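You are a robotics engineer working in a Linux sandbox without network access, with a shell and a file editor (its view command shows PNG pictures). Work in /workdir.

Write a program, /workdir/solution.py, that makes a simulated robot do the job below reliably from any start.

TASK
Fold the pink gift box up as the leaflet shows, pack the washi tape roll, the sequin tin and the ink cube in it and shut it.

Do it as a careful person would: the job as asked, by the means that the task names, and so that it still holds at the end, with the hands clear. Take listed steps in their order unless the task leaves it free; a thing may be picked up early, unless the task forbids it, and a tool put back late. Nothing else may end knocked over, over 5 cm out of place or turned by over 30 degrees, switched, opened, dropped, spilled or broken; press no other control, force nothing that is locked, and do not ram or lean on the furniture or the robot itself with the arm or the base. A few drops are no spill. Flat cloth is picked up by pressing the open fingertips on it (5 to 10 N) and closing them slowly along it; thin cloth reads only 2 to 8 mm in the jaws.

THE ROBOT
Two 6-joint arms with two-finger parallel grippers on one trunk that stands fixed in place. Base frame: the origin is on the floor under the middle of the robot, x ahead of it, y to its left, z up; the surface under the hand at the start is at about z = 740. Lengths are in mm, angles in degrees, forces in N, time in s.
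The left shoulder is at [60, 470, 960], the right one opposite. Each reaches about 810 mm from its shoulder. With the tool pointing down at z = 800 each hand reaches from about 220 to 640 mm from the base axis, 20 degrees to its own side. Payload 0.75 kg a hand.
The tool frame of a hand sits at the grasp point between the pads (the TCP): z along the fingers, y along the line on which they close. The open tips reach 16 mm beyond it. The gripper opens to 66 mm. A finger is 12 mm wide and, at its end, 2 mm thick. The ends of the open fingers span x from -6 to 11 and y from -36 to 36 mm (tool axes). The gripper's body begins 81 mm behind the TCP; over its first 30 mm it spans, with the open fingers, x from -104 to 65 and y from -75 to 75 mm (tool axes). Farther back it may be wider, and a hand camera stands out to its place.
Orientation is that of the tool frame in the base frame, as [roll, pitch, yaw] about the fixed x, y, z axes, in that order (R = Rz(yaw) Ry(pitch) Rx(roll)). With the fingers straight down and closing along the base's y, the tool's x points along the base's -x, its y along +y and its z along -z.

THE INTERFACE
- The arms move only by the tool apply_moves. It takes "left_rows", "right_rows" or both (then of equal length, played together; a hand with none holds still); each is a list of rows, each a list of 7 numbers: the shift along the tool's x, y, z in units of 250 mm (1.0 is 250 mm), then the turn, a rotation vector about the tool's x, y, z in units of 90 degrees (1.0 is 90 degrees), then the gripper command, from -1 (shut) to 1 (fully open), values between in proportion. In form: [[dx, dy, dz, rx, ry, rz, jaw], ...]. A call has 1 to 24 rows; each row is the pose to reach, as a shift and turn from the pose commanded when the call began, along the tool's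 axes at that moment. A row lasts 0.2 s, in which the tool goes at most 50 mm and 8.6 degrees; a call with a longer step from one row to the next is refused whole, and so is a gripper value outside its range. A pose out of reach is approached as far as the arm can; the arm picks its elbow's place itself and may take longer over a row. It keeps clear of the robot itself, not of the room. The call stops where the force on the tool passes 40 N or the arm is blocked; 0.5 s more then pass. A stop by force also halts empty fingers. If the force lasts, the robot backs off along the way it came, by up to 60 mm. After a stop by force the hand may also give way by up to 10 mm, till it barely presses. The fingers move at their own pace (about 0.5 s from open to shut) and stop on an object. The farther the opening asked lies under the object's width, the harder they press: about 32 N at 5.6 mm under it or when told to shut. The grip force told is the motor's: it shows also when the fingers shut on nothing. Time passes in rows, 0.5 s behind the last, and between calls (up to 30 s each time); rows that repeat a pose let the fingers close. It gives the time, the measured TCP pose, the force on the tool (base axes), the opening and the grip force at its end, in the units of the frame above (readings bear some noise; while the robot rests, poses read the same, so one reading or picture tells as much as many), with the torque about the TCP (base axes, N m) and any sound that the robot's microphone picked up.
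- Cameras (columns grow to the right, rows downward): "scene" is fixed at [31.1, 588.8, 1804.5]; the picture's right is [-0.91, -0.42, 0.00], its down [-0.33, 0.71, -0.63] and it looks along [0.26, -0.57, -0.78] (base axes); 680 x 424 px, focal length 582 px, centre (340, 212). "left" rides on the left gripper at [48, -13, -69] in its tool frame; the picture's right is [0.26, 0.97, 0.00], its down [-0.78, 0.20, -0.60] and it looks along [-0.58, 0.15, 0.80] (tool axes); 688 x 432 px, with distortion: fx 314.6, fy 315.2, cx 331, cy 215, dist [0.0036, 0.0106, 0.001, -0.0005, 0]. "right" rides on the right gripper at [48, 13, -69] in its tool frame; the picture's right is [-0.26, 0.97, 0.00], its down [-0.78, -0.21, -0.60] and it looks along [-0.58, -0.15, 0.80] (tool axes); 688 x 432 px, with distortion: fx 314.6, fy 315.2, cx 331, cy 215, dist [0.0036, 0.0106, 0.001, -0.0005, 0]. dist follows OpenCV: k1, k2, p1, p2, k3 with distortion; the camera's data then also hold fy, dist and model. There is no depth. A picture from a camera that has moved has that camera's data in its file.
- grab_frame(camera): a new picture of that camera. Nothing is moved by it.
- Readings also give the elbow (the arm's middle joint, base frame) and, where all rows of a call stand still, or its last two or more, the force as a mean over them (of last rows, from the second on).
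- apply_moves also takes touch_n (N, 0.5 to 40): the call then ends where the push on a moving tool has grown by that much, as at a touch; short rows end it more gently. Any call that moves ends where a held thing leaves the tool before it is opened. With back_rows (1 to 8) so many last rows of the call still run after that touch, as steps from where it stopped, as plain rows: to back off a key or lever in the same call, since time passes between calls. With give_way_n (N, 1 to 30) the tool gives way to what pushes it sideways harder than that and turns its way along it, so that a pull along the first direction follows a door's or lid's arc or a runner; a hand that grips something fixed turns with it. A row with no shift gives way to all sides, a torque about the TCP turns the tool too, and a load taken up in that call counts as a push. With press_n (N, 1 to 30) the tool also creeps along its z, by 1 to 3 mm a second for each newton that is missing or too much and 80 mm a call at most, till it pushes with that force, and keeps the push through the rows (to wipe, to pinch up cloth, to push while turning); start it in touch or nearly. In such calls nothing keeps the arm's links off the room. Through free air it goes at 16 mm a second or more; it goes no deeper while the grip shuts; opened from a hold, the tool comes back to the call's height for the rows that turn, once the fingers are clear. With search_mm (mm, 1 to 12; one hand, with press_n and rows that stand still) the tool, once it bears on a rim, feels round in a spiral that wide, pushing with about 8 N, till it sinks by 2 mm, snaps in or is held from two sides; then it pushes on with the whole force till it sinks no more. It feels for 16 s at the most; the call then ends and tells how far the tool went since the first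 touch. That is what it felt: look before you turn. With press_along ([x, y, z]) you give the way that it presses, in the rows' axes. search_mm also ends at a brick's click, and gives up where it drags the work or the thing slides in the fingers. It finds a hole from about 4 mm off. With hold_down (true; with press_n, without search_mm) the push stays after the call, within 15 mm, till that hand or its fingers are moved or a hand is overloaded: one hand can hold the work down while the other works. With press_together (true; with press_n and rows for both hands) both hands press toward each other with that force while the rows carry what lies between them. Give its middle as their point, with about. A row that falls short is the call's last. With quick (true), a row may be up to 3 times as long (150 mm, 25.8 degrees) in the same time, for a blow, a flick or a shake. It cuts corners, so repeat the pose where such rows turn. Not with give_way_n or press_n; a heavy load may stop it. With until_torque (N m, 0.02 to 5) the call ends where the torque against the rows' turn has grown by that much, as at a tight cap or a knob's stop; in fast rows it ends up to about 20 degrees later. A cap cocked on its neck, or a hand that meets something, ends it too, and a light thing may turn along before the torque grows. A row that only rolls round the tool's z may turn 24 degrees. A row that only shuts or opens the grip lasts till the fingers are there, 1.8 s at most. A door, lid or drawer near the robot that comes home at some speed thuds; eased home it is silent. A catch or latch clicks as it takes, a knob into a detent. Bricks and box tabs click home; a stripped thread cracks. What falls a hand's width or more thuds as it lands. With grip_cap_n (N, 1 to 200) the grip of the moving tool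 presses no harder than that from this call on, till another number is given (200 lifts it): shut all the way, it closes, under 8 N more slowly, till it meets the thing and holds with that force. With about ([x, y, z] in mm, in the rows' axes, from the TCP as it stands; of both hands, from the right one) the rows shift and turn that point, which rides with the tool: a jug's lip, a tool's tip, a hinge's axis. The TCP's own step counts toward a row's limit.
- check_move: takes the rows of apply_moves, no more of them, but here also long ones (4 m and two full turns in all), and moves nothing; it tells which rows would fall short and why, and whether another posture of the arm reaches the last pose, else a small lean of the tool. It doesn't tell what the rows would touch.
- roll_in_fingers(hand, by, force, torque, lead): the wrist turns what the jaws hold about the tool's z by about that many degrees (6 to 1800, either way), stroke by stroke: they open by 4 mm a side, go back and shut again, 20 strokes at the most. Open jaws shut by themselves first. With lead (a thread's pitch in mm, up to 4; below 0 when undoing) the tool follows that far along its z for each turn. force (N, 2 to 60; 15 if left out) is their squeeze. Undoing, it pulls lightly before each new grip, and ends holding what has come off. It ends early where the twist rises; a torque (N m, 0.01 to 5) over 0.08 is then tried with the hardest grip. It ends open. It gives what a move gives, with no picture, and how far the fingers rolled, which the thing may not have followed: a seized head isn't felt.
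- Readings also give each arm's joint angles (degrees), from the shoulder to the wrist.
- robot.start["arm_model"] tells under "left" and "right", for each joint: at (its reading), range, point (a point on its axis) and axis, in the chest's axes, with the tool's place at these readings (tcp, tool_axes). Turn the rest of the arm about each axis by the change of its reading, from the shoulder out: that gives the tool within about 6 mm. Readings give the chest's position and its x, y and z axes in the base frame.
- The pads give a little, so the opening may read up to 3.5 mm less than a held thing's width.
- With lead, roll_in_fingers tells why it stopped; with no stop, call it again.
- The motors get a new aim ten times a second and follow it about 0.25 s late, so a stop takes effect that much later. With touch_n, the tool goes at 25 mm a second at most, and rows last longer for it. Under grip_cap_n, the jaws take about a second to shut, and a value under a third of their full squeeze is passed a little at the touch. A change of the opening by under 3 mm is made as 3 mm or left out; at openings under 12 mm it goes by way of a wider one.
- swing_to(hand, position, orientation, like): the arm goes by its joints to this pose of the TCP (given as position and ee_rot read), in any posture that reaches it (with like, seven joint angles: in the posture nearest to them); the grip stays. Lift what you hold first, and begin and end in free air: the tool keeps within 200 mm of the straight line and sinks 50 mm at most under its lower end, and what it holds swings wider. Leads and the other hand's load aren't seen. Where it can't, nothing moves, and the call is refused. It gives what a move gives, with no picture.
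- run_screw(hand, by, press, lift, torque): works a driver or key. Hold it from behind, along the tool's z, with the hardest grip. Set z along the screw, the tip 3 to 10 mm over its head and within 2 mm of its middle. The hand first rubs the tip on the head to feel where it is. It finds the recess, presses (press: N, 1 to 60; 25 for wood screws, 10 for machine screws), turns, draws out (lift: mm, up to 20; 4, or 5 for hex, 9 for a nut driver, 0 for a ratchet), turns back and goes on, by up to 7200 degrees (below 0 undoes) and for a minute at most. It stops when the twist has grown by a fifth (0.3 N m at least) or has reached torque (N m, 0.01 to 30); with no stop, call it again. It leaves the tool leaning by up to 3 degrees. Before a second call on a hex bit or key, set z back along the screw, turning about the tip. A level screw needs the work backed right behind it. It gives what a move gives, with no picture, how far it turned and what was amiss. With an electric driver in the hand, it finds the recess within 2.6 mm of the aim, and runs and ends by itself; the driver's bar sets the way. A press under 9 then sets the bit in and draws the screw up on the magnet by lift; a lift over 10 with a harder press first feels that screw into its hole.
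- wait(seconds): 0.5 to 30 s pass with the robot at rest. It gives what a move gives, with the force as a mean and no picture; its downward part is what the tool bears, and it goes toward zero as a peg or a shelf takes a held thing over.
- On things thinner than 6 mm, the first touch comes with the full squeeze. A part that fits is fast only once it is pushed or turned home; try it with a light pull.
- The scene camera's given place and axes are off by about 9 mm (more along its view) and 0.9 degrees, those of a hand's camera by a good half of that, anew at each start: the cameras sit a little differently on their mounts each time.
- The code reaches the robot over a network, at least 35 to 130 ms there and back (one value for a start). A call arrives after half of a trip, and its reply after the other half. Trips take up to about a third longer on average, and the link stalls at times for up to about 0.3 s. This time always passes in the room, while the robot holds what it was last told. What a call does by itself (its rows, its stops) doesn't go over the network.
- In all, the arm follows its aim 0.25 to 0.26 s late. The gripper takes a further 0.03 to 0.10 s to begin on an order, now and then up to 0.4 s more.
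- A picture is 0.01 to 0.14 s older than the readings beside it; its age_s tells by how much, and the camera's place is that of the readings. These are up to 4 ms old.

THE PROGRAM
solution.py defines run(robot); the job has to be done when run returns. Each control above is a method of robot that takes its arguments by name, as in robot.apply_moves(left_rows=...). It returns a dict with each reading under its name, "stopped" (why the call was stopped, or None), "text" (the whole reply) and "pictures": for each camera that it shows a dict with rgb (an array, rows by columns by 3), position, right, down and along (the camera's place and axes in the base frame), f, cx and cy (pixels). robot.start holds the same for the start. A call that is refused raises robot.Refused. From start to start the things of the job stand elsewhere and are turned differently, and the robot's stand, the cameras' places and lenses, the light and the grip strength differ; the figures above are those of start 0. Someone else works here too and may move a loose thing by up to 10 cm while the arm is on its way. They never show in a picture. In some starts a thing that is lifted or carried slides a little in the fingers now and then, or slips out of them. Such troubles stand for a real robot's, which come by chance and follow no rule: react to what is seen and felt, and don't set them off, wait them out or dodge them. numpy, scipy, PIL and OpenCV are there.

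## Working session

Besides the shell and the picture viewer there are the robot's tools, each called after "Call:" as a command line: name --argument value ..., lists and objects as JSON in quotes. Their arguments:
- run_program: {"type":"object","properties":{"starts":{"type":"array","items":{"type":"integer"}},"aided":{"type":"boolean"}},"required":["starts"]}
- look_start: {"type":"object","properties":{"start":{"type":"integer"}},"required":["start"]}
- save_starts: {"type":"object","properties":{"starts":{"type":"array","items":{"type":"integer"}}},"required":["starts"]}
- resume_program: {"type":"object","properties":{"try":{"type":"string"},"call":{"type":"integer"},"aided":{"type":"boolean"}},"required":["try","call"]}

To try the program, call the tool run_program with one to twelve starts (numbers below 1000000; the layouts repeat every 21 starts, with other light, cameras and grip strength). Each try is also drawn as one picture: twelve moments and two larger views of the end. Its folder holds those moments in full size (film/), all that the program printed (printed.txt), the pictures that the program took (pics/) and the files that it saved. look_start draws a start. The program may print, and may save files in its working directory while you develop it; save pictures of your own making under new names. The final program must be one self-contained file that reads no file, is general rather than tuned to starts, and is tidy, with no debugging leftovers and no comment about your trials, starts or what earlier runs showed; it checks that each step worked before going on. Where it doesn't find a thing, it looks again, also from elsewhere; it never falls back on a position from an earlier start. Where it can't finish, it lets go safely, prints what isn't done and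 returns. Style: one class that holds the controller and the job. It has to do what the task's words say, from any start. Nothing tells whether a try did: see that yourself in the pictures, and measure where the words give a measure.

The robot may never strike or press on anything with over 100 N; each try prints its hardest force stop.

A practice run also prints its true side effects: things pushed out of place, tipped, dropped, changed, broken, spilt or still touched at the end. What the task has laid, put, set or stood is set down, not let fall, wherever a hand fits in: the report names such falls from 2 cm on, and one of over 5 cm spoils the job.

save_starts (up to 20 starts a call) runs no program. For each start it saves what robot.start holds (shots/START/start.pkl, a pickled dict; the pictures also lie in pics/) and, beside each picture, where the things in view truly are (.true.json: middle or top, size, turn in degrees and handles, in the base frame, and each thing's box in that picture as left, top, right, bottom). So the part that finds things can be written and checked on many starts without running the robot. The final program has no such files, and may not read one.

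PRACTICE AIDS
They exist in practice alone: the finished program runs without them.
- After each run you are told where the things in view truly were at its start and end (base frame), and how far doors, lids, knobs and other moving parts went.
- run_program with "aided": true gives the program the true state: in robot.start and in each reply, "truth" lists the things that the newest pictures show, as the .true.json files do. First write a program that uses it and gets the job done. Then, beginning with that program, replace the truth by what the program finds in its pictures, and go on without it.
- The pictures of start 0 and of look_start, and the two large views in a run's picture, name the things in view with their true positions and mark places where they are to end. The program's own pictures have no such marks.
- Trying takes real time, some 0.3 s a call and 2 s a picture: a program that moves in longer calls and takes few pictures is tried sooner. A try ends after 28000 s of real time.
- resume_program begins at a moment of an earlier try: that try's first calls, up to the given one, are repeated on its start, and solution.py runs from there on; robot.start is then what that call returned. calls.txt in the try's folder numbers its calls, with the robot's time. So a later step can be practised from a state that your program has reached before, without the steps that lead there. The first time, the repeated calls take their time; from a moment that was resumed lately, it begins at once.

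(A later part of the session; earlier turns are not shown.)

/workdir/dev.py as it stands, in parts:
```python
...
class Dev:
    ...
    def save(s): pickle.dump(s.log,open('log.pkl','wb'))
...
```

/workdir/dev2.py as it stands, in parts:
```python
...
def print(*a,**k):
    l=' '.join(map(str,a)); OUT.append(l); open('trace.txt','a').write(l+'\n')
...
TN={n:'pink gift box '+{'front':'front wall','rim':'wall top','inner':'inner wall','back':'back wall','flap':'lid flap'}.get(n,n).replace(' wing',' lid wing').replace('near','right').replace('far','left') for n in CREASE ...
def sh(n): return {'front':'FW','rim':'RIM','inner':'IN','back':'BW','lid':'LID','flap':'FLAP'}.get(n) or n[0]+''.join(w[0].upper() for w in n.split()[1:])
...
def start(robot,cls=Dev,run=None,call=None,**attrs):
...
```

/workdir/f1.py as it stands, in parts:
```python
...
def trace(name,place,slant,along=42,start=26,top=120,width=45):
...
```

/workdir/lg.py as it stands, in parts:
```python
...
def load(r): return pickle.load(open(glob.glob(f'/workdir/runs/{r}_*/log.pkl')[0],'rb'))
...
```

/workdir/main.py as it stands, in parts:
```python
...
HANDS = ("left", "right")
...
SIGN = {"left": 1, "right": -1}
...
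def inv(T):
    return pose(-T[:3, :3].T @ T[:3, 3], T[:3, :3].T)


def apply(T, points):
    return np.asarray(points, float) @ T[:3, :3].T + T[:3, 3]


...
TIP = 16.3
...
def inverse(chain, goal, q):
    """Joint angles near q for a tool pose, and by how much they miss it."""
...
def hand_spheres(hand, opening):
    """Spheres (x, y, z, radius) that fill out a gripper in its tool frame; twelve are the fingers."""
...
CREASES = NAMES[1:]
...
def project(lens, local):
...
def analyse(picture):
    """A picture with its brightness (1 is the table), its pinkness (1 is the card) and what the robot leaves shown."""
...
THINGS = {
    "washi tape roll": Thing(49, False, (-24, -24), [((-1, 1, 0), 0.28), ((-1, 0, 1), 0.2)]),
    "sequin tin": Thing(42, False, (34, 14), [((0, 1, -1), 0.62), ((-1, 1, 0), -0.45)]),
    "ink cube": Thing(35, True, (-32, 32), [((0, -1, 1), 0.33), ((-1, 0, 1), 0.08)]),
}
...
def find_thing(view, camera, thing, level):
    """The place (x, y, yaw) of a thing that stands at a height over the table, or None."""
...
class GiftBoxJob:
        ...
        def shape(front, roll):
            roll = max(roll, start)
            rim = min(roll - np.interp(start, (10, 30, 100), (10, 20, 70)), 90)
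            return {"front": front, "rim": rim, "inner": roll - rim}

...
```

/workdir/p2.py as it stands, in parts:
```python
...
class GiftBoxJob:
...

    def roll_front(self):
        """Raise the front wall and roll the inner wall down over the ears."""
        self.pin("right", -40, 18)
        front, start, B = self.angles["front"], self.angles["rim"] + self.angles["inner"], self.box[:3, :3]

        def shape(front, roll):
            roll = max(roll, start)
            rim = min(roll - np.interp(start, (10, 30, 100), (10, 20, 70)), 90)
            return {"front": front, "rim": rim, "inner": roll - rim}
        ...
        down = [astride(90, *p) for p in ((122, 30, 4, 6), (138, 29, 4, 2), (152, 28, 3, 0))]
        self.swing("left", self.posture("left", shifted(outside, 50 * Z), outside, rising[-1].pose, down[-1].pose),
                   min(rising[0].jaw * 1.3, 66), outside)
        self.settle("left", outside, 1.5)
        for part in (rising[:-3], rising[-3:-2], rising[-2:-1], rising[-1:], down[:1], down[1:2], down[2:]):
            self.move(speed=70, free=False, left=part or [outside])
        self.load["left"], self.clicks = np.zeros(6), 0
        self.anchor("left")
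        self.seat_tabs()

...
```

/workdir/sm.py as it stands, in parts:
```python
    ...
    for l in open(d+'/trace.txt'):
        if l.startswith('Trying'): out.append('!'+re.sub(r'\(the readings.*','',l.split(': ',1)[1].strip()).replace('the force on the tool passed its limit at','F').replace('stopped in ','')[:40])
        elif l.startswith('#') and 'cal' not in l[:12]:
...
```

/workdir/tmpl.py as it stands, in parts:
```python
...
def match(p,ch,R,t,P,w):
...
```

```bash
cd /workdir && for s in 16 4 1 8 2; do echo == $s; grep -E "roll_front|seat_tabs|roll the|seat the|inner wall|raise" runs/080_start$s/trace.txt | sed -E 's/\[[ 0-9.-]+\] [0-9]$//; s/roll_front/rf/; s/seat_tabs/st/' | cut -c1-130 | head -22; done
```

```text
== 16
#556 t1028 lift the inner wall (from 536): [396  46   7]  RIM10(0) IN5(9)
#603 t1111 lift the inner wall (from 583): [406  43   1]  RIM25(-0) IN5(24)
  #610 rf:1319 l [-1, 89, 53] F [1, 2, 0] op 36.4 0 FW82 RIM7 IN34 
  #612 rf:1319 l [-1, 76, 50] F [-2, 7, 8] op 40.0 0 FW91 RIM17 IN44 fFE107 nFE107 
  #614 rf:1319 l [-1, 74, 44] F [-3, 6, 8] op 46.4 1 RIM55 fFE109 nFE108 
  #616 rf:1319 l [0, 70, 41] F [-4, 5, 13] op 50.4 0 RIM70 fFE106 nFE106 
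  #618 rf:1319 l [-3, 63, 27] F [-5, 2, 3] op 40.7 1 FW88 RIM92 IN47 fFE90 nFE90 
  #620 rf:1319 l [-4, 61, 21] F [2, -4, 5] op 31.0 1 RIM98 IN50 
  #623 rf:1319 l [-5, 61, 20] F [-3, 1, 4] op 22.7 3 IN58 
  #625 st:1338 l [-1, 59, 16] F [-2, 0, 4] op 31.0 1 IN52 
  #632 st:1340 l [-5, 59, 14] F [3, -5, -4] op 19.1 17 RIM81 IN85 BW3 
  #634 st:1345 l [1, 76, 11] F [-1, -2, 1] op 8.6 19
  #634 st:1345 r [5, -45, 5] F [1, 3, 5] op 0.0 26 FW90 RIM71 IN109 BW2 
  #636 st:1350 l [0, 80, 7] F [6, -7, 15] op 8.6 18 RIM78 IN103 BW0 
  #638 st:1350 l [0, 80, 7] F [5, -6, 23] op 8.6 18 RIM80 IN100 [406.  54.   0.] 0 heard: click, click
  #640 st:1351 l [2, 77, 7] F [-5, 6, 2] op 8.6 19
  #640 st:1351 r [5, -44, 5] F [-1, -1, 1] op 0.0 26 
  #642 st:1352 l [0, 58, 63] F [1, 0, -4] op 23.8 0 IN98 
  #644 st:1357 l [2, 66, 91] F [1, -3, -3] op 23.8 0 
#650 t1171 roll the front wall over (from 603): [408  38   2]  FW86(89) RIM83(81) IN83(98) fFE98(90) fBE95(91) nBE97(93)
#664 t1193 slide the box to raise the back wall (from 650): [412  63   0]  RIM90(81) IN90(100) BW3(-1) LID-2(-0)
  #665 raise_back:1406 l [-1, 72, 20] F [3, -5, -1] op 8.3 33 [411.  64.   0.] 16
== 4
#382 t730 lift the inner wall (from 362): [405  45   4]  RIM3(5)
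#402 t771 lift the inner wall (from 382): [405  40   4]  RIM9(7) IN5(14)
  #410 rf:1319 l [4, 89, 60] F [1, 2, 0] op 36.3 0 FW73 RIM22 IN27 
  #412 rf:1319 l [1, 75, 52] F [-4, 6, 6] op 40.5 0 FW91 RIM24 
  #414 rf:1319 l [1, 73, 45] F [-3, 4, 7] op 46.6 1 RIM57 IN30 
  #416 rf:1319 l [1, 74, 35] F [-3, 5, 6] op 49.7 0 RIM96 IN27 
  #418 rf:1319 l [1, 64, 29] F [-4, 5, 6] op 39.8 0 FW88 RIM98 IN34 fFE90 nFE90 
  #420 rf:1319 l [-1, 62, 24] F [2, -4, 5] op 31.2 1 IN43 
  #422 rf:1319 l [-1, 63, 22] F [-1, -1, 7] op 22.9 2 IN54 
  #424 st:1338 l [0, 59, 13] F [1, -3, 4] op 31.0 1 IN51 
  #427 st:1340 l [-1, 64, 12] F [4, -9, 0] op 18.5 17 RIM82 IN84 
  #429 st:1345 l [-4, 70, 12] F [4, -16, -1] op 8.6 18
  #429 st:1345 r [-2, -41, 3] F [-1, 5, 22] op 0.0 25 FW90 RIM71 IN110 
  #431 st:1350 l [-4, 70, 10] F [5, -12, 20] op 8.6 17 RIM81 IN99 [402.  37.   4.] 0 heard: click, click
  #433 st:1351 l [-4, 70, 10] F [-8, 5, 12] op 8.6 18
  #433 st:1351 r [-2, -41, 2] F [-4, -2, 24] op 0.0 26 
  #435 st:1352 l [6, 71, 53] F [0, 0, -4] op 24.4 0 IN97 
  #437 st:1357 l [-2, 66, 90] F [1, -2, -4] op 24.4 0 
#443 t828 roll the front wall over (from 402): [403  42   5]  FW91(89) RIM100(82) IN90(97)
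#455 t850 slide the box to raise the back wall (from 443): [415  58   1]  RIM90(83) IN90(98) BW0(-0) LID-0(0)
  #456 raise_back:1406 l [-1, 74, 19] F [2, -4, -5] op 8.4 33 [415.  57.   0.] 15
  #463 raise_back:1410 l [1, 70, 20] F [-1, 5, 3] op 8.4 33
== 1
#451 t827 lift the inner wall (from 433): [406  41   5]  RIM6(1) IN4(9)
#467 t862 lift the inner wall (from 451): [410  37   5]  RIM17(1) IN6(21)
  #505 rf:1319 l [5, 89, 59] F [-3, 4, 6] op 36.2 0 FW70 RIM15 IN46 
  #507 rf:1319 l [5, 75, 52] F [-2, 3, 7] op 40.8 1 FW81 RIM17 IN61 
  #509 rf:1319 l [5, 77, 41] F [-3, 4, 6] op 45.8 1 IN98 
  #511 rf:1319 l [3, 75, 33] F [-3, 4, 6] op 50.0 1 FW87 RIM15 IN119 fS87 fFE89 
  #513 rf:1319 l [0, 66, 25] F [-4, 3, 4] op 40.2 1 FW88 IN126 
  #515 rf:1319 l [1, 64, 20] F [0, -1, 4] op 30.6 1 FW90 IN135 fS89 
  #517 rf:1319 l [0, 63, 19] F [0, -3, 7] op 22.8 2 RIM16 
  #519 st:1338 l [-1, 61, 11] F [-2, 0, 3] op 31.2 1 FW88 RIM10 IN130 
  #522 st:1340 l [-3, 62, 11] F [7, -14, -8] op 29.6 18 RIM7 IN132 
  #524 st:1345 l [-7, 66, 10] F [5, -21, -11] op 28.8 18
  #524 st:1345 r [-5, -35, 3] F [2, 8, 25] op 0.0 26 IN133 
  #526 st:1345 l [-9, 75, 9] F [3, -24, -6] op 22.6 18
  #526 st:1345 r [-8, -32, 4] F [0, 13, 27] op 0.0 26 FW91 RIM14 IN139 BW3 
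  #528 st:1345 l [-9, 79, 10] F [1, -25, -4] op 22.4 19
  #528 st:1345 r [-9, -33, 4] F [3, 17, 26] op 0.0 25 fS90 
  #530 st:1350 l [-11, 84, 3] F [-5, -2, 20] op 21.8 17 BW0 
  #532 st:1350 l [-11, 83, 3] F [-4, -2, 28] op 21.8 17 RIM15 
  #534 st:1351 l [-5, 81, 4] F [-7, 8, 6] op 21.6 19
  #534 st:1351 r [-6, -38, 3] F [-1, -1, 24] op 0.0 25 
  #536 st:1352 l [1, 75, 19] F [16, -22, -26] op 31.6 28 FW84 RIM4 IN128 BW5 
== 8
#443 t806 lift the inner wall (from 425): [406  51   5]  RIM8(1) IN2(12)
#463 t844 lift the inner wall (from 443): [407  50   5]  RIM21(-0) IN5(28) nS92(92)
  #476 rf:1319 l [-1, 88, 54] F [-2, 3, 4] op 36.2 1 FW64 RIM13 IN65 
  #478 rf:1319 l [-1, 74, 49] F [-3, 4, 5] op 40.6 1 FW79 IN76 
  #480 rf:1319 l [-1, 75, 42] F [-3, 3, 5] op 45.7 1 FW82 IN99 
  #482 rf:1319 l [-1, 74, 34] F [-4, 4, 5] op 50.0 1 FW84 RIM10 IN122 fFE89 
  #484 rf:1319 l [-1, 65, 28] F [-5, 3, 5] op 40.1 1 FW87 IN130 
  #486 rf:1319 l [-3, 62, 22] F [0, -2, 3] op 30.8 1 FW90 IN137 nFE90 
  #488 rf:1319 l [-4, 61, 19] F [2, -6, 4] op 23.3 2 IN140 
  #490 st:1338 l [-3, 62, 13] F [-3, 0, 3] op 31.8 1 RIM8 
  #493 st:1340 l [-2, 63, 8] F [3, -9, -1] op 19.4 18 RIM25 IN135 
  #495 st:1345 l [-7, 69, 7] F [5, -17, -4] op 13.4 13
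  #495 st:1345 r [-6, -38, 3] F [-1, 6, 24] op 0.0 16 RIM42 IN129 fS91 
  #497 st:1345 l [-8, 72, 8] F [3, -24, -6] op 8.5 19
  #497 st:1345 r [-7, -38, 4] F [1, 11, 24] op 0.0 16 RIM57 IN122 BW1 
  #499 st:1350 l [-11, 76, 5] F [0, -9, 16] op 8.5 18 RIM60 IN120 
  #501 st:1350 l [-11, 76, 5] F [0, -9, 21] op 8.5 18 
  #503 st:1351 l [-7, 75, 5] F [-7, 5, 2] op 8.3 18
  #503 st:1351 r [-8, -39, 3] F [-2, -1, 23] op 0.0 16 
  #505 st:1352 l [14, 71, 62] F [4, -4, -3] op 25.2 0 FW52 RIM34 IN81 
  #507 st:1354 l [0, 64, 60] F [-2, 3, 3] op 0.0 15 
  #510 st:1356 l [0, 67, 48] F [-1, 2, 15] op 0.0 15 FW49 IN90 fFE90 
== 2
#446 t839 move the box to lift the inner wall (from 434): [401  46   5] 
#466 t878 lift the inner wall (from 446): [402  43   6]  RIM10(-0) IN3(9)
  #534 rf:1319 l [6, 92, 61] F [1, 2, 1] op 36.3 0 FW59 RIM39 IN26 
  #536 rf:1319 l [5, 80, 52] F [-2, 5, 4] op 40.3 0 FW62 RIM62 IN27 
  #538 rf:1319 l [5, 77, 41] F [-5, 9, 11] op 45.9 0 FW64 RIM88 IN25 
  #540 rf:1319 l [6, 76, 45] F [-10, 16, 25] op 48.4 0 FW67 RIM82 IN33 fFE95 nFE94 
  #542 rf:1319 l [6, 68, 45] F [5, -6, 3] op 40.6 0 FW73 RIM72 IN46 
Trying to roll the front wall over: stopped in row 3 (left hand): the force on the tool passed its limit at 40 N (the readings are
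  at #543 ['rf:1319', 'move:75', 'move:816']
#549 t1011 roll the front wall over (from 526): [410  -2   5]  FW39(40) RIM63(45) IN7(25) fFE92(90) nFE91(90)
#565 t1046 move the box to roll the front wall over (from 549): [410  40   6]  FW38(26) RIM60(45) IN4(25)
  #575 rf:1319 l [-4, 118, 52] F [-3, 3, 4] op 28.8 0 
  #577 rf:1319 l [-3, 104, 64] F [0, 1, -3] op 28.8 0 FW41 RIM47 
  #579 rf:1319 l [-2, 86, 67] F [-5, 6, 0] op 28.8 0 FW51 RIM56 IN28 
  #581 rf:1319 l [-2, 64, 66] F [-4, 8, 1] op 29.1 0 FW47 
  #583 rf:1319 l [-1, 68, 30] F [1, -1, 6] op 39.7 0 FW11 RIM97 IN48 
  #585 rf:1319 l [-1, 68, 21] F [0, 0, 6] op 30.7 0 RIM115 fFE100 nFE100 
  #587 rf:1319 l [-1, 68, 19] F [0, 1, 7] op 23.2 2 RIM120 fFE108 nFE108 
  #589 st:1338 l [0, 63, 14] F [0, 3, 7] op 31.9 2 FW10 RIM130 IN45 fFE109 nFE109 
  #595 st:1340 l [2, 67, 11] F [3, -4, -4] op 0.0 7 FW17 RIM136 IN42 fS90 fFE118 nS89 nFE118 
  #597 st:1350 l [0, 70, 7] F [10, -15, 14] op 0.0 7 FW-0 RIM141 IN41 fFE103 nFE103 
  #599 st:1350 l [0, 71, 7] F [7, -11, 22] op 0.0 7 
```

```bash
cd /workdir && cat > tr.sh <<'EOF'
#!/bin/bash
# tr.sh run start from to
awk -v a=$3 -v b=$4 '{m=match($0,/#[0-9]+/); if(m){n=substr($0,RSTART+1,RLENGTH-1)+0}; if(n>=a&&n<=b)print}' runs/$1_start$2/trace.txt | sed -E 's/ \[[ 0-9.-]+\] 0( heard|$)/\1/; s/([a-z])[a-z]*_([a-z])[a-z_]*:/\1\2:/g; s/, /,/g; s/\(the readings.*//; s/the force on the tool passed its limit at/F/' | cut -c1-150
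EOF
chmod +x tr.sh; grep -h -B3 -A2 -E "Trying to (square|ease)" runs/080_start{4,8,12,13,18,19}/trace.txt | sed -E 's/ \[[ 0-9.-]+\] 0( heard|$)/\1/; s/([a-z])[a-z]*_([a-z])[a-z_]*:/\1\2:/g; s/, /,/g; s/\(the readings.*//; s/the force on the tool passed its limit at/F/' | cut -c1-140 | head -60; grep -n "def press_side" main.py
```

```text
  #216 ps:1201 l [-61,35,16] F [-17,8,30] op 11.0 0 nS157 nFE-58 nBE-66
  #218 ps:1201 l [-61,35,16] F [-20,10,32] op 11.0 0
  #220 ps:1201 l [-61,34,18] F [-1,3,7] op 11.0 0 nS154 nBE-61
Trying to square the near side: stopped in row 3 (left hand): F 40 N 
  at #221 ['<lambda>:1647','ps:1201','move:75']
#227 t436 square the near side (from 202): [446  62   2]  nS91(91) nFE-31(-31) nBE-34(-35)
--
  #176 ps:1209 l [101,28,38] F [-7,5,2] op 13.3 0 fS94 fFE-35 fBE-40
  #183 ps:1211 l [100,30,83] F [1,-1,-4] op 20.2 0
#189 t363 square the far side (from 158): [433  47   5]  fS94(94) fFE-35(-35) fBE-40(-40)
Trying to ease the far side back: stopped in row 3 (left hand): F 40 N 
  at #199 ['<lambda>:1649','ps:1196','settle:831']
#205 t399 ease the far side back (from 189): [431  55   7]  fS83(83)
--
  #202 ps:1197 l [-16,77,21] F [-18,11,20] op 12.5 0 nS136 nBE-4
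  #204 ps:1201 l [-11,76,20] F [-20,12,27] op 12.0 0 nBE-5
  #207 ps:1209 l [-7,75,21] F [-2,2,5] op 12.5 0 nS135 nBE-3
Trying to square the near side: stopped in row 3 (left hand): F 40 N 
  at #208 ['<lambda>:1647','ps:1209','move:75']
#214 t408 square the near side (from 186): [482  20 -21]  nS80(81) nFE0(1) nBE-1(-1)
--
  #273 ps:1201 l [-58,32,18] F [-17,10,32] op 11.0 0 nBE-68
  #275 ps:1201 l [-58,32,17] F [-17,7,30] op 10.1 0 nBE-70
  #277 ps:1201 l [-58,31,20] F [-4,3,8] op 13.4 0 nBE-67
Trying to square the near side: stopped in row 3 (left hand): F 40 N 
  at #278 ['<lambda>:1647','ps:1201','move:75']
#284 t546 square the near side (from 259): [450  61  -1]  nS92(92) nFE-33(-33) nBE-36(-36)
--
  #214 ps:1201 l [-58,34,18] F [-17,10,31] op 11.4 0
  #216 ps:1201 l [-57,34,18] F [-18,9,34] op 10.9 0
  #218 ps:1201 l [-58,33,20] F [-2,3,7] op 13.3 0 nS156 nBE-66
Trying to square the near side: stopped in row 2 (left hand): F 44 N 
  at #219 ['<lambda>:1647','ps:1201','move:75']
#225 t407 square the near side (from 195): [445  61   1]  nS92(92) nFE-32(-32) nBE-37(-37)
--
  #258 ps:1209 l [99,31,33] F [-8,5,2] op 12.9 0
  #265 ps:1211 l [101,30,86] F [1,-1,-4] op 19.9 0
#271 t542 ease the far side back (from 244): [430  51   5]  fS94(94)
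Trying to square the near side: stopped in row 3 (left hand): F 40 N 
  at #282 ['<lambda>:1647','ps:1196','settle:831']
#288 t577 square the near side (from 271): [442  46  -3]  nS39(39) nFE-1(-1) nBE-2(0)
--
  #327 ps:1201 l [-50,43,21] F [-12,5,12] op 11.7 0 nS142 nFE-16 nBE-16
  #329 ps:1201 l [-48,43,18] F [-17,9,22] op 10.9 0 nS149 nFE-35 nBE-35
  #331 ps:1201 l [-48,42,19] F [-4,4,7] op 12.5 0 nS151 nFE-44 nBE-47
Trying to square the near side: stopped in row 3 (left hand): F 40 N 
  at #332 ['<lambda>:1647','ps:1201','move:75']
#338 t674 square the near side (from 309): [461  49  -7]  nS87(87) nFE-15(-15) nBE-21(-22)
--
  #285 ps:1201 l [-50,30,21] F [-15,14,33] op 12.1 0
  #287 ps:1201 l [-50,31,21] F [-14,11,33] op 11.3 0
  #289 ps:1201 l [-50,30,22] F [-3,3,6] op 12.5 0 nBE-72
Trying to square the near side: stopped in row 3 (left hand): F 40 N 
  at #290 ['<lambda>:1647','ps:1201','move:75']
#296 t531 square the near side (from 270): [447  58   0]  nS95(95) nFE-38(-38) nBE-43(-42)
#314 t566 move the box to ease the near side back (from 296): [433  51   3] 
Trying to ease the near side back: stopped in row 4 (left hand): F 41 N 
  at #323 ['<lambda>:1649','ps:1196','settle:831']
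#329 t595 ease the near side back (from 314): [433  61   2]  nS95(95)
Trying to ease the near side back: stopped in row 3 (left hand): F 47 N 
1180:    def press_side(self, name, top):
```

```bash
cd /workdir && grep -h -E "^#.*(square the (near|far) side|ease the|push the).*\(from" runs/080_start*/trace.txt | grep -v "move the" | sed -E 's/^#[0-9]+ t[0-9]+ //; s/\(from [0-9]+\): \[[ 0-9-]+\]//; s/the //; s/ side//; s/[nf][FB]E-?[0-9]+\(-?[0-9]+\)//g' | tr -s ' ' | tr '\n' ';' | cut -c1-3000; echo; grep -E "press_side" runs/080_start1/trace.txt | sed -E 's/ \[[ 0-9.-]+\] 0( heard|$)/\1/; s/press_side//; s/, /,/g' | head -26
```

```text
square far fS94(94) ;ease far back fS94(94);square near nS94(94) ;ease near back nS94(94);push far upright RIM16(1) IN6(21) fS84(85);square far fS93(93) ;square near nS80(81) ;square near nS92(92) ;square far fS93(94) ;square near nS92(92) ;square far fS93(93) ;square near nS94(94) ;ease near back nS94(94);square far fS95(95) ;ease far back fS95(95);ease far back fS95(95);square near nS95(94) ;ease near back nS95(94);ease near back nS95(94);push near upright RIM7(0) IN3(9) nS92(92);square far fS94(93) ;ease far back fS93(93);square near nS94(94) ;ease near back nS94(94);push far upright RIM20(4) IN8(24) fS92(92);square far fS94(94) ;ease far back fS94(94);square near nS39(39) ;square near nS87(87) ;push near upright RIM21(-0) IN9(26) nS89(88);push near upright RIM39(34) nS88(88);push near upright RIM39(34) nS88(88);push near upright RIM40(34) IN76(81) nS86(86);square far fS94(94) ;ease far back fS94(94);square near nS86(86) ;square near nS95(95) ;ease near back nS95(95);ease near back nS95(95);push near upright RIM19(0) IN6(26) nS92(92);square far fS95(94) ;ease far back fS95(94);ease far back fS95(94);square near nS94(94) ;ease near back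 nS94(94);push near upright RIM10(-0) IN3(9) nS93(92);push far upright RIM9(-0) IN2(9) fS93(92);push near upright FW17(12) RIM33(83) IN75(25) nS91(92);square far fS94(94) ;ease far back fS94(94);square near nS91(91) ;square far fS60(60) ;square far IN5(-0) fS59(59) ;square far fS95(95) ;ease far back fS95(95);ease far back fS82(82);square far IN5(-0) fS96(96) ;ease far back IN5(-0) fS96(96);square near nS94(94) ;ease near back nS94(94);push near upright nS92(92);push far upright RIM18(2) IN6(23) fS91(92);square far fS94(94) ;ease far back fS83(83);square far fS95(95) ;ease far back fS95(95);square near nS94(94) ;ease near back nS94(94);

  #229 :1197 l [60,31,35] F [9,-5,0] op 12.8 0 fS135 fFE-2 fBE-2
  #231 :1201 l [57,34,32] F [10,-3,4] op 12.4 0 fS141 fFE-14 fBE-13
  #233 :1201 l [55,35,29] F [11,-3,11] op 12.0 0 fS146 fFE-27 fBE-27
  #235 :1201 l [51,36,22] F [8,-2,20] op 11.6 0 fS158 fFE-61 fBE-67
  #237 :1201 l [51,36,21] F [10,-2,25] op 11.2 0 fBE-69
  #240 :1209 l [100,30,38] F [-6,6,2] op 13.0 0 fS94 fFE-34 fBE-39
  #243 :1211 l [99,28,83] F [1,1,-5] op 20.0 0
  #256 :1197 l [90,28,40] F [5,-3,-4] op 13.0 0
  #263 :1209 l [102,28,38] F [-7,5,2] op 13.0 0
  #270 :1211 l [102,32,81] F [1,-1,-4] op 20.0 0
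  #283 :1197 l [-63,29,32] F [-7,5,6] op 12.6 0 nS135 nFE-2 nBE-2
  #285 :1201 l [-63,27,27] F [-9,2,10] op 12.2 0 nS141 nFE-12 nBE-12
  #287 :1201 l [-64,27,23] F [-10,3,14] op 11.8 0 nS145 nFE-24 nBE-24
  #289 :1201 l [-61,27,19] F [-10,6,22] op 11.6 0 nS154 nFE-51 nBE-51
  #291 :1201 l [-60,27,17] F [-11,2,20] op 11.4 0 nS159 nFE-66 nBE-71
  #294 :1209 l [-100,30,40] F [3,-5,-5] op 12.8 0 nS94 nFE-37 nBE-40
  #301 :1211 l [-100,28,86] F [0,-1,-4] op 19.8 0
  #315 :1197 l [-90,29,38] F [-3,3,2] op 12.8 0
  #317 :1209 l [-101,28,41] F [3,-4,-4] op 12.8 0
  #324 :1211 l [-100,30,82] F [0,-1,-5] op 19.8 0
  #478 :1197 l [91,30,36] F [12,-7,-5] op 12.6 0 fS92
  #485 :1209 l [84,9,48] F [-4,6,2] op 12.8 0
  #492 :1211 l [101,30,82] F [2,-2,-5] op 19.8 0 fS85
```

```bash
cd /workdir && cat > an8.py <<'EOF'
import sys,glob,re,pickle,numpy as np
from dev2 import *
import builtins; print=builtins.print
run=sys.argv[1]; E={}
for d in sorted(glob.glob(f'runs/{run}_start*')):
    s=re.findall(r'start(\d+)',d)[0]
    LOG=pickle.load(open(d+'/log.pkl','rb')); ST=pickle.load(open(d+'/states.pkl','rb'))
    byn={l['n']:l for l in LOG}
    for n,b in ST.items():
        if n not in byn: continue
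        st=pickle.loads(b); T=byn[n]['truth']
        for c in CREASES:
            t=T.get(TN[c])
            if t and t['n']>n-7:
                k=(sh(c),int(np.clip(t['now'],-60,200)//30*30) if abs(t['now'])>1.5 else 'flat')
                E.setdefault(k,[]).append((st['angles'][c]-t['now'],s,n))
for k in sorted(E,key=str):
    e=np.array([x[0] for x in E[k]]); w=max(E[k],key=lambda x:abs(x[0]))
    if len(e)>3 and np.abs(e).max()>3: print(k,len(e),f'{e.mean():.1f}±{e.std():.1f}','>3:',(np.abs(e)>3).sum(),f'worst {w[0]:.0f} @{w[1]}#{w[2]}')
EOF
python an8.py 080; grep -h -B1 -E "push the.*upright \(from" runs/080_start*/trace.txt | head -0; for s in 1 2 7 16 17 19; do grep -E "^#" runs/080_start$s/trace.txt | grep -B1 "push the" | head -1 | cut -c1-110; done
```

```text
('BW', 'flat') 359 0.3±0.5 >3: 1 worst 4 @16#664
('BW', 30) 26 2.1±3.3 >3: 9 worst 12 @16#802
('FLAP', 'flat') 182 0.5±0.7 >3: 1 worst -3 @16#783
('FLAP', 60) 14 -0.5±11.0 >3: 5 worst -40 @16#948
('FW', 30) 52 0.4±1.6 >3: 3 worst -4 @19#620
('FW', 60) 32 0.4±0.8 >3: 1 worst -4 @16#650
('IN', 'flat') 276 2.2±1.3 >3: 62 worst 6 @16#165
('IN', 0) 42 -8.1±14.7 >3: 38 worst 50 @2#644
('IN', 60) 46 -8.9±17.5 >3: 35 worst -63 @19#580
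('IN', 90) 32 -5.4±2.7 >3: 26 worst -15 @16#650
('LID', 'flat') 368 0.2±1.2 >3: 4 worst -3 @2#221
('LID', 0) 27 -1.1±3.4 >3: 8 worst -10 @16#802
('RIM', 'flat') 309 2.4±8.1 >3: 30 worst 62 @19#580
('RIM', 0) 29 2.5±6.1 >3: 16 worst 17 @7#668
('RIM', 30) 19 6.0±3.8 >3: 16 worst 18 @2#549
('RIM', 60) 39 2.3±12.4 >3: 36 worst -50 @2#620
('fBE', 90) 132 0.3±1.7 >3: 6 worst 12 @16#802
('fFE', 60) 63 0.6±1.5 >3: 2 worst 9 @16#650
('fS', 0) 34 -0.2±1.6 >3: 2 worst -6 @2#135
('fW', 'flat') 318 0.1±1.0 >3: 3 worst 3 @17#378
('fW', 60) 4 -2.6±1.7 >3: 2 worst -5 @16#730
('nBE', 'flat') 175 -0.7±1.8 >3: 25 worst -7 @18#186
('nBE', 90) 174 0.2±1.3 >3: 10 worst 5 @16#650
('nFE', 60) 62 1.1±1.5 >3: 3 worst 11 @19#580
('nS', 'flat') 37 0.4±0.7 >3: 1 worst 3 @7#85
('nS', 0) 87 0.0±1.7 >3: 5 worst -5 @2#144
#467 t862 lift the inner wall (from 451): [410  37   5]  RIM17(1) IN6(21)
#466 t878 lift the inner wall (from 446): [402  43   6]  RIM10(-0) IN3(9)
#630 t1162 lift the inner wall (from 614): [408  42   4]  RIM6(2) IN5(6)
#556 t1028 lift the inner wall (from 536): [396  46   7]  RIM10(0) IN5(9)
#414 t754 lift the inner wall (from 394): [403  43   4]  RIM17(4) IN4(24) nS92(91)
#515 t953 lift the inner wall (from 499): [402  43   4]  RIM22(0) IN7(26)
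```

```bash
cd /workdir && for s in 2 16; do grep -h -B4 -A2 -E "Trying to fold" runs/080_start$s/trace.txt | sed -E 's/([a-z])[a-z]*_([a-z])[a-z_]*:/\1\2:/g; s/, /,/g; s/\(the readings.*//; s/the force on the tool passed its limit at/F/; s/ +/ /g' | cut -c1-130; done; grep -n "self.pin(OTHER\|for part in (np.linspace(start, 50\|self.settle(hand, at(bearing, top)" main.py; grep -h -A1 -E "Trying to move" runs/080_start{7,17}/trace.txt | cut -c1-150; sed -n '/def pin(/,/glance/p' main.py | grep -n "" | head -0; grep -n "self.move(speed=50, \*\*{hand: \[T, Stop" main.py
```

```text
#393 t734 fold the far front ear in (from 370): [398 44 5] fFE93(93)
 #402 fe:1248 r [71,-93,9] F [10,4,-6] op 47.7 0 fBE61 [393. 39. 5.] 0
 #404 fe:1248 r [63,-55,11] F [-6,-5,3] op 41.9 0 fS88 fBE115 [393. 39. 5.] 0
 #406 fe:1248 r [72,-44,8] F [8,5,-2] op 18.0 0 fS91 fBE152 [391. 40. 5.] 0
Trying to fold the far back ear in: stopped in row 5 (left hand): F 40 N 
 at #407 ['<lambda>:1655','fe:1248','move:75']
#413 t770 fold the far back ear in (from 393): [399 46 6] fBE81(81)
 #422 fe:1248 r [62,-53,14] F [-6,-4,3] op 41.9 0 fBE119 [395. 42. 6.] 0
 #424 fe:1248 r [74,-32,12] F [-7,-6,3] op 15.5 0 fBE163 [395. 41. 6.] 0
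 #427 fe:1253 r [41,-67,16] F [-1,0,-1] op 51.5 12 fS84 fBE109 [384. 30. 0.] 0
Trying to fold the far back ear in: stopped in row 11 (right hand): F 40 N 
 at #428 ['<lambda>:1655','fe:1253','move:75']
#434 t811 fold the far back ear in (from 413): [388 33 2] fBE97(97)
 #402 fe:1253 r [-69,-86,71] F [4,3,-4] op 48.2 0 nS89 nBE94 [423. 45. 9.] 0
#408 t726 fold the near back ear in (from 384): [422 48 8] IN4(-0) nBE97(94)
#419 t754 move the box to fold the far front ear in (from 408): [403 47 6] IN4(-0)
 #426 fe:1248 l [97,116,9] F [-1,1,1] op 47.5 0 fFE8 [399. 43. 9.] 0
Trying to fold the far front ear in: stopped in row 10 (right hand): F 40 N 
 at #427 ['<lambda>:1655','fe:1248','move:75']
#433 t783 fold the far front ear in (from 419): [394 43 11] IN5(-0) fFE-1(-2)
#448 t815 move the box to fold the far front ear in (from 433): [395 46 8] IN5(-0)
 #456 fe:1248 l [94,115,10] F [-2,2,1] op 42.8 0 fFE12 [393. 45. 10.] 0
Trying to fold the far front ear in: stopped in row 7 (right hand): F 40 N 
 at #457 ['<lambda>:1655','fe:1248','move:75']
#463 t845 fold the far front ear in (from 448): [389 44 11] IN5(0) fFE5(4)
1218:        self.pin(OTHER[hand], 15 * sy)
1246:        for part in (np.linspace(start, 50, 8), np.linspace(60, 110, 6), np.linspace(118, top, 5)):
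1249:        self.settle(hand, at(bearing, top).pose, 1.5)
Trying to move the box to lift the near side: stopped in row 3 (right hand): the force on the tool passed its limit at 40 N (the readings are from aft
  at #34 ['<lambda>:1632', 'bring:1092', 'move:75']
--
Trying to move the box to lift the near side: stopped in row 3 (right hand): the force on the tool passed its limit at 40 N (the readings are from aft
  at #37 ['<lambda>:1632', 'bring:1092', 'move:75']
1063:        self.move(speed=50, **{hand: [T, Stop(T, -push * Z)]})
```

```bash
cd /workdir && ls runs/080_start16 | head -20; sed -n '423,427p' runs/080_start16/calls.txt | cut -c1-400; ls runs/080_start16/pics | sed -n '1,3p'; ls runs/080_start16/pics | wc -l; du -sh runs; df -h . | tail -1
```

```text
calls.pkl
calls.txt
film
film.png
log.pkl
pics
printed.txt
solution.py
states.pkl
trace.txt
423 761.9 s grab_frame
424 765.5 s apply_moves
425 766.9 s apply_moves
426 769.5 s apply_moves
427 769.6 s grab_frame
000_left.json
000_left.png
000_right.json
500
6.4G	runs
/dev/vda        252G  7.9G   74G  10% /
```

```bash
cd /workdir && cat > an9.py <<'EOF'
import pickle,clear,sys
from main import *
np.set_printoptions(precision=1,suppress=True,linewidth=200)
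for s,ns in ((16,(423,427,457)),(2,(403,405,407,425,428))):
    LOG=pickle.load(open(f'runs/080_start{s}/log.pkl','rb')); ST=pickle.load(open(f'runs/080_start{s}/states.pkl','rb')); st=pickle.loads(ST[max(ST)])
    for l in LOG:
        if l['n'] in ns:
            P={h:(apply(l['tools'][h],hand_spheres(h,30)[:,:3]),hand_spheres(h,30)[:,3]) for h in HANDS}
            d=np.linalg.norm(P['left'][0][:,None]-P['right'][0],axis=2)-P['left'][1][:,None]-P['right'][1]
            B=inv(l['box'])
            print(s,l['n'],'apart',d.min().round(),np.unravel_index(d.argmin(),d.shape),*[apply(B@l['tools'][h],(3,0,TIP)) for h in HANDS],[inverse(st['chain'][h],l['tools'][h],np.array([55*SIGN[h],30,70,0,40,0.]))[0] for h in HANDS])
EOF
python an9.py
```

```text
16 423 apart 128.0 (np.int64(0), np.int64(12)) [-64.6 122.3 167.5] [ 1.  13.5  3.8] [array([ 47.3,   3.8, 114.4,   5.4,  44. , -15.3]), array([ 51.5,  55.5,  64.4,  28.1,  39.1, 172. ])]
16 427 apart 112.0 (np.int64(0), np.int64(0)) [ 96.5 116.4   9. ] [-2.2 16.   7. ] [array([  17.9,   44.9,  100.5,   84.8,   45.4, -134.8]), array([ 51.8,  55.2,  64.3,  28.3,  39.3, 172. ])]
16 457 apart 109.0 (np.int64(0), np.int64(0)) [ 93.5 115.2  10.2] [-2.8 16.9  6.7] [array([  18.7,   42.7,  105.6,   89.9,   44. , -138.2]), array([ 52.3,  54.6,  65.6,  29. ,  39.4, 172. ])]
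2 403 apart 81.0 (np.int64(0), np.int64(6)) [ -0.8 -12.    4.6] [ 71.2 -93.4   8.5] [array([46.4, 42.7, 91. , 36.7, 25.2, 29.1]), array([  30.5,   55.8,   74.8,   69.7,   50.1, -114.2])]
2 405 apart 46.0 (np.int64(0), np.int64(6)) [ -0.8 -12.    4.6] [ 62.6 -54.8  11. ] [array([46.4, 42.7, 91. , 36.7, 25.2, 29.1]), array([  34.9,   56.5,   72.7,   71.5,   46.5, -111.6])]
2 407 apart 48.0 (np.int64(0), np.int64(7)) [ -1.2 -14.4   7.6] [ 71.9 -43.9   7.7] [array([46.6, 42.4, 91. , 37. , 25.1, 28.8]), array([  35.6,   58.9,   68.1,   69.9,   46. , -107.4])]
2 425 apart 45.0 (np.int64(7), np.int64(8)) [ -1.7 -13.3   4.6] [ 74.2 -32.   12.3] [array([  47. ,   41.9,   92.8,   37. ,   23.3, -151.2]), array([  36.7,   61.2,   62. ,   66.3,   47.3, -102.7])]
2 428 apart 43.0 (np.int64(6), np.int64(6)) [-13.  -21.2   4.8] [ 41.4 -67.1  15.7] [array([  48.4,   42. ,   92.6,   37.4,   23.3, -151.9]), array([  34.7,   54.6,   74.7,   67.4,   49.7, -105.9])]
```

```bash
cd /workdir && cat > it2.py <<'EOF'
import pickle,sys
from main import *
from PIL import Image
np.set_printoptions(precision=2,suppress=True,linewidth=200)
LOG=pickle.load(open(f'runs/080_start4/log.pkl','rb'))
ims=[]
for l in LOG:
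    if 590<l['n']<612 and l['view']['hand']=='right':
        v=analyse(l['view']); t=np.array([313,-355,758.]); px=project(v,apply(inv(l['cam']),t))
        if 30<px[0]<650 and 30<px[1]<400:
            x,y=px.astype(int); th=THINGS['washi tape roll']
            m=np.all([v['colour']@w>k for w,k in th.colour],0)
            crop=v['rgb'][max(y-60,0):y+60,max(x-60,0):x+60]; mc=m[max(y-60,0):y+60,max(x-60,0):x+60]
            c=np.zeros((120,240,3),np.uint8); c[:crop.shape[0],:crop.shape[1]]=crop; c[:mc.shape[0],120:120+mc.shape[1]]=mc[...,None]*255
            ims.append(c); print(l['n'],px,find_thing(v,l['cam'],th,0))
Image.fromarray(cv2.resize(np.vstack(ims),None,fx=2,fy=2)).save('v/tape4.png')
EOF
python it2.py; grep -E "^#.*(let go|pack)" runs/080_start4/trace.txt | cut -c1-100
```

```text
#586 t1130 slide the box to pack it (from 578): [396  25 -11]  BW43(40) LID6(9) FLAP68(62)
#591 t1140 let go of the box (from 586): [395  25 -11]  BW37(38) LID9(8)
#612 t1171 pack the washi tape roll (from 591): [395  25 -11] 
#633 t1201 pack the washi tape roll (from 612): [395  25 -11] 
#654 t1231 pack the washi tape roll (from 633): [395  25 -11] 
#675 t1262 pack the washi tape roll (from 654): [395  25 -11]  LID4(8)Traceback (most recent call last):
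  File "/workdir/it2.py", line 16, in <module>
    Image.fromarray(cv2.resize(np.vstack(ims),None,fx=2,fy=2)).save('v/tape4.png')
                               ~~~~~~~~~^^^^^
    return _nx.concatenate(arrs, 0, dtype=dtype, casting=casting)
           ~~~~~~~~~~~~~~~^^^^^^^^^^^^^^^^^^^^^^^^^^^^^^^^^^^^^^^
ValueError: need at least one array to concatenate
```

```bash
cd /workdir && cat > it2.py <<'EOF'
import pickle,sys
from main import *
from PIL import Image
np.set_printoptions(precision=0,suppress=True,linewidth=200)
LOG=pickle.load(open(f'runs/080_start4/log.pkl','rb'))
ims=[]
for l in LOG:
    if 591<l['n']<612 and l['view']['hand']=='right':
        v=analyse(l['view']); t=np.array([313,-355,758.]); px=project(v,apply(inv(l['cam']),t))
        print(l['n'],px,l['cam'][:3,3],apply(inv(l['cam']),t))
        ims.append(cv2.resize(v['rgb'],None,fx=.5,fy=.5))
ims=ims[:6]
Image.fromarray(np.vstack([np.hstack(ims[:3]),np.hstack(ims[3:6])])).save('v/tape4.png')
EOF
python it2.py
```

```text
594 [332. -25.] [ 266. -387. 1028.] [   1. -167.  220.]
596 [  540. -2397.] [ 425. -358.  981.] [  19. -238.   70.]
598 [268. -55.] [ 273. -348.  986.] [ -35. -148.  174.]
600 [119. -86.] [ 223. -294. 1001.] [-115. -164.  175.]
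602 [ -236. -2020.] [ 384. -257.  999.] [ -63. -250.   79.]
604 [465. -76.] [ 289. -447. 1003.] [  78. -169.  185.]
606 [-14732. -14861.] [316. -91. 962.] [-167. -288.  -21.]
608 [-14732. -14861.] [ 427. -117. 1000.] [-123. -335.  -19.]
610 [ -804. -1158.] [ 247. -201.  995.] [-175. -212.   92.]
```

View /workdir/v/tape4.png

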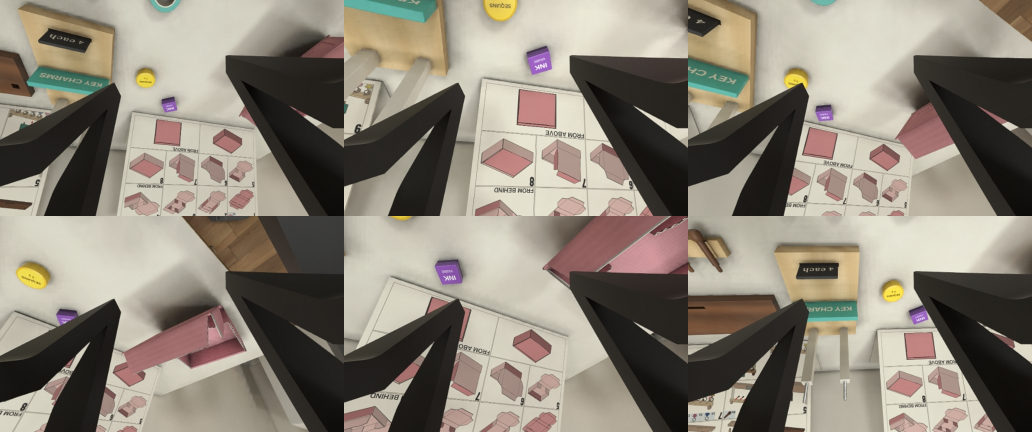

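```bash
cd /workdir && ./tr.sh 080 16 690 950 | grep -v "overbend\|ow:" | cut -c1-140 | sed -E 's/ +/ /g' | tail -62
```

```text
#690 t1245 raise the back wall (from 664): [410 -2 0] RIM90(82) IN90(99) BW41(45) LID16(9)
#698 t1260 slide the box to fold the near wing in (from 690): [423 31 -23] RIM90(82) IN90(99) BW42(45) LID15(9)
#714 t1298 fold the near wing in (from 698): [421 31 -23] RIM90(82) IN90(98) BW42(42) nW71(71)
#730 t1335 fold the far wing in (from 714): [421 31 -23] RIM90(83) IN90(97) BW41(37) fW65(70)
#755 t1380 square the near wing (from 730): [419 31 -23] RIM90(84) IN90(96) nW95(96)
#776 t1420 square the far wing (from 755): [419 31 -23] RIM90(85) IN90(96) BW44(40) fW95(96)
#783 t1430 slide the box to fold the flap in (from 776): [410 12 0] ERR[0.5 4.9 0.3] RIM90(85) IN90(96) BW43 LID7(8) fBE95(91)
#795 t1463 fold the flap in (from 783): [411 4 1] ERR[ 0.9 -3. 0.1] IN90(95) BW47(37) LID0(9) FLAP64(61) fBE101(91) nBE96(92)
#802 t1476 slide the box to pack it (from 795): [395 23 -12] ERR[-1.2 -5. -0.1] IN90(94) BW49(37) LID-1(9) fBE103(91) nBE97(92)
#807 t1485 let go of the box (from 802): [397 27 -12] RIM90(86) BW34(33) LID8(8)
 #813 pack:1531 r [23,-330,33] F [-3,-3,2] op 65.9 0
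 #815 pack:1533 r [23,-329,5] F [0,1,3] op 65.9 0
 #818 pack:1539 r [23,-329,50] F [-1,0,-6] op 42.8 33
 #823 pack:1544 r [-24,-24,6] F [1,2,6] op 42.8 33
 #825 pack:1546 r [-23,-22,77] F [-1,2,-4] op 54.0 0
#832 t1523 pack the washi tape roll (from 807): [397 25 -12] RIM90(86)
 packed {'wash': array([-23.6,-23. ])} true {'wash': array([-25.2,-26.6, 13. ]),'sequ': array([ 141.4,-302.9, 10. ]),'ink ': array([ 105.
 #838 pack:1531 r [145,-296,32] F [-4,-2,2] op 65.9 0
 #840 pack:1533 r [146,-295,6] F [1,1,2] op 65.9 0
 #843 pack:1539 r [148,-297,53] F [1,1,-5] op 39.2 33
 #847 pack:1544 r [35,15,6] F [-3,-6,5] op 39.2 33
 #849 pack:1546 r [32,16,76] F [0,1,-4] op 50.4 0
#856 t1558 pack the sequin tin (from 832): [400 25 -12] RIM90(86)
 packed {'wash': array([-23.6,-25.9]),'sequ': array([37.5,12.6])} true {'wash': array([-25.6,-27.6, 13. ]),'sequ': array([30. , 5.2,13. ])
 #862 pack:1531 r [107,-384,32] F [-3,-2,2] op 65.9 0
 #864 pack:1533 r [107,-385,6] F [-5,-3,3] op 65.9 0
 #867 pack:1539 r [108,-383,53] F [-1,-1,-5] op 33.8 33
 #875 pack:1544 r [-33,31,7] F [-5,-12,9] op 33.8 34
 #877 pack:1546 r [-33,32,78] F [2,6,-3] op 45.0 0
#884 t1598 pack the ink cube (from 856): [400 25 -11] RIM90(86)
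 packed {'wash': array([-25.5,-21.6]),'sequ': array([33.6,12.6]),'ink ': array([-32.4, 33. ])} true {'wash': array([-25.4,-27.3, 13. ]),'s
 #889 sl:1591 l [0,64,54] F [-2,0,21] op 0.0 26
 #893 sl:1598 r [1,-200,99] F [-1,0,-4] op 0.0 25
 #895 sl:1598 r [1,-133,143] F [0,-2,-4] op 0.0 25 BW58 LID11
 #897 sl:1598 r [0,-75,143] F [-3,-5,1] op 0.0 25 BW78 LID14
 #899 sl:1598 r [-1,-20,122] F [-3,-7,3] op 0.0 25 BW91 LID33
 #901 sl:1598 r [-1,-8,106] F [-2,-6,4] op 0.0 25 LID46
 #903 sl:1598 r [0,-5,92] F [-4,-5,4] op 0.0 25 LID56
 #905 sl:1600 l [-2,111,90] F [2,-1,-3] op 0.0 26
 #915 sl:1604 l [-9,41,90] F [4,0,2] op 42.5 0 LID69
 #917 sl:1606 r [2,-16,109] F [4,7,-3] op 0.0 25
 #926 sl:1609 r [0,-81,30] F [-3,-7,4] op 60.5 0 FLAP67
 #929 sl:1611 l [-12,30,63] F [-3,6,2] op 42.8 1 BW86 LID81 FLAP116
 #936 sl:1613 l [-1,42,57] F [2,1,6] op 42.5 0 LID84 FLAP96 fBE89
 #938 sl:1614 l [-3,53,61] F [-8,5,1] op 59.8 0 FLAP91
 #940 sl:1615 l [-2,54,52] F [-4,3,24] op 60.1 1
 #940 sl:1615 r [0,-77,36] F [4,4,-5] op 60.5 0 LID89 FLAP90
 #943 sl:1617 l [-3,56,129] F [0,0,-4] op 59.8 0
 #943 sl:1617 r [0,-126,34] F [3,4,-6] op 60.5 0
#948 t1686 shut the lid (from 884): [396 39 -11] BW84(87) LID94(89) FLAP50(90)
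The box is folded,packed and shut.
```

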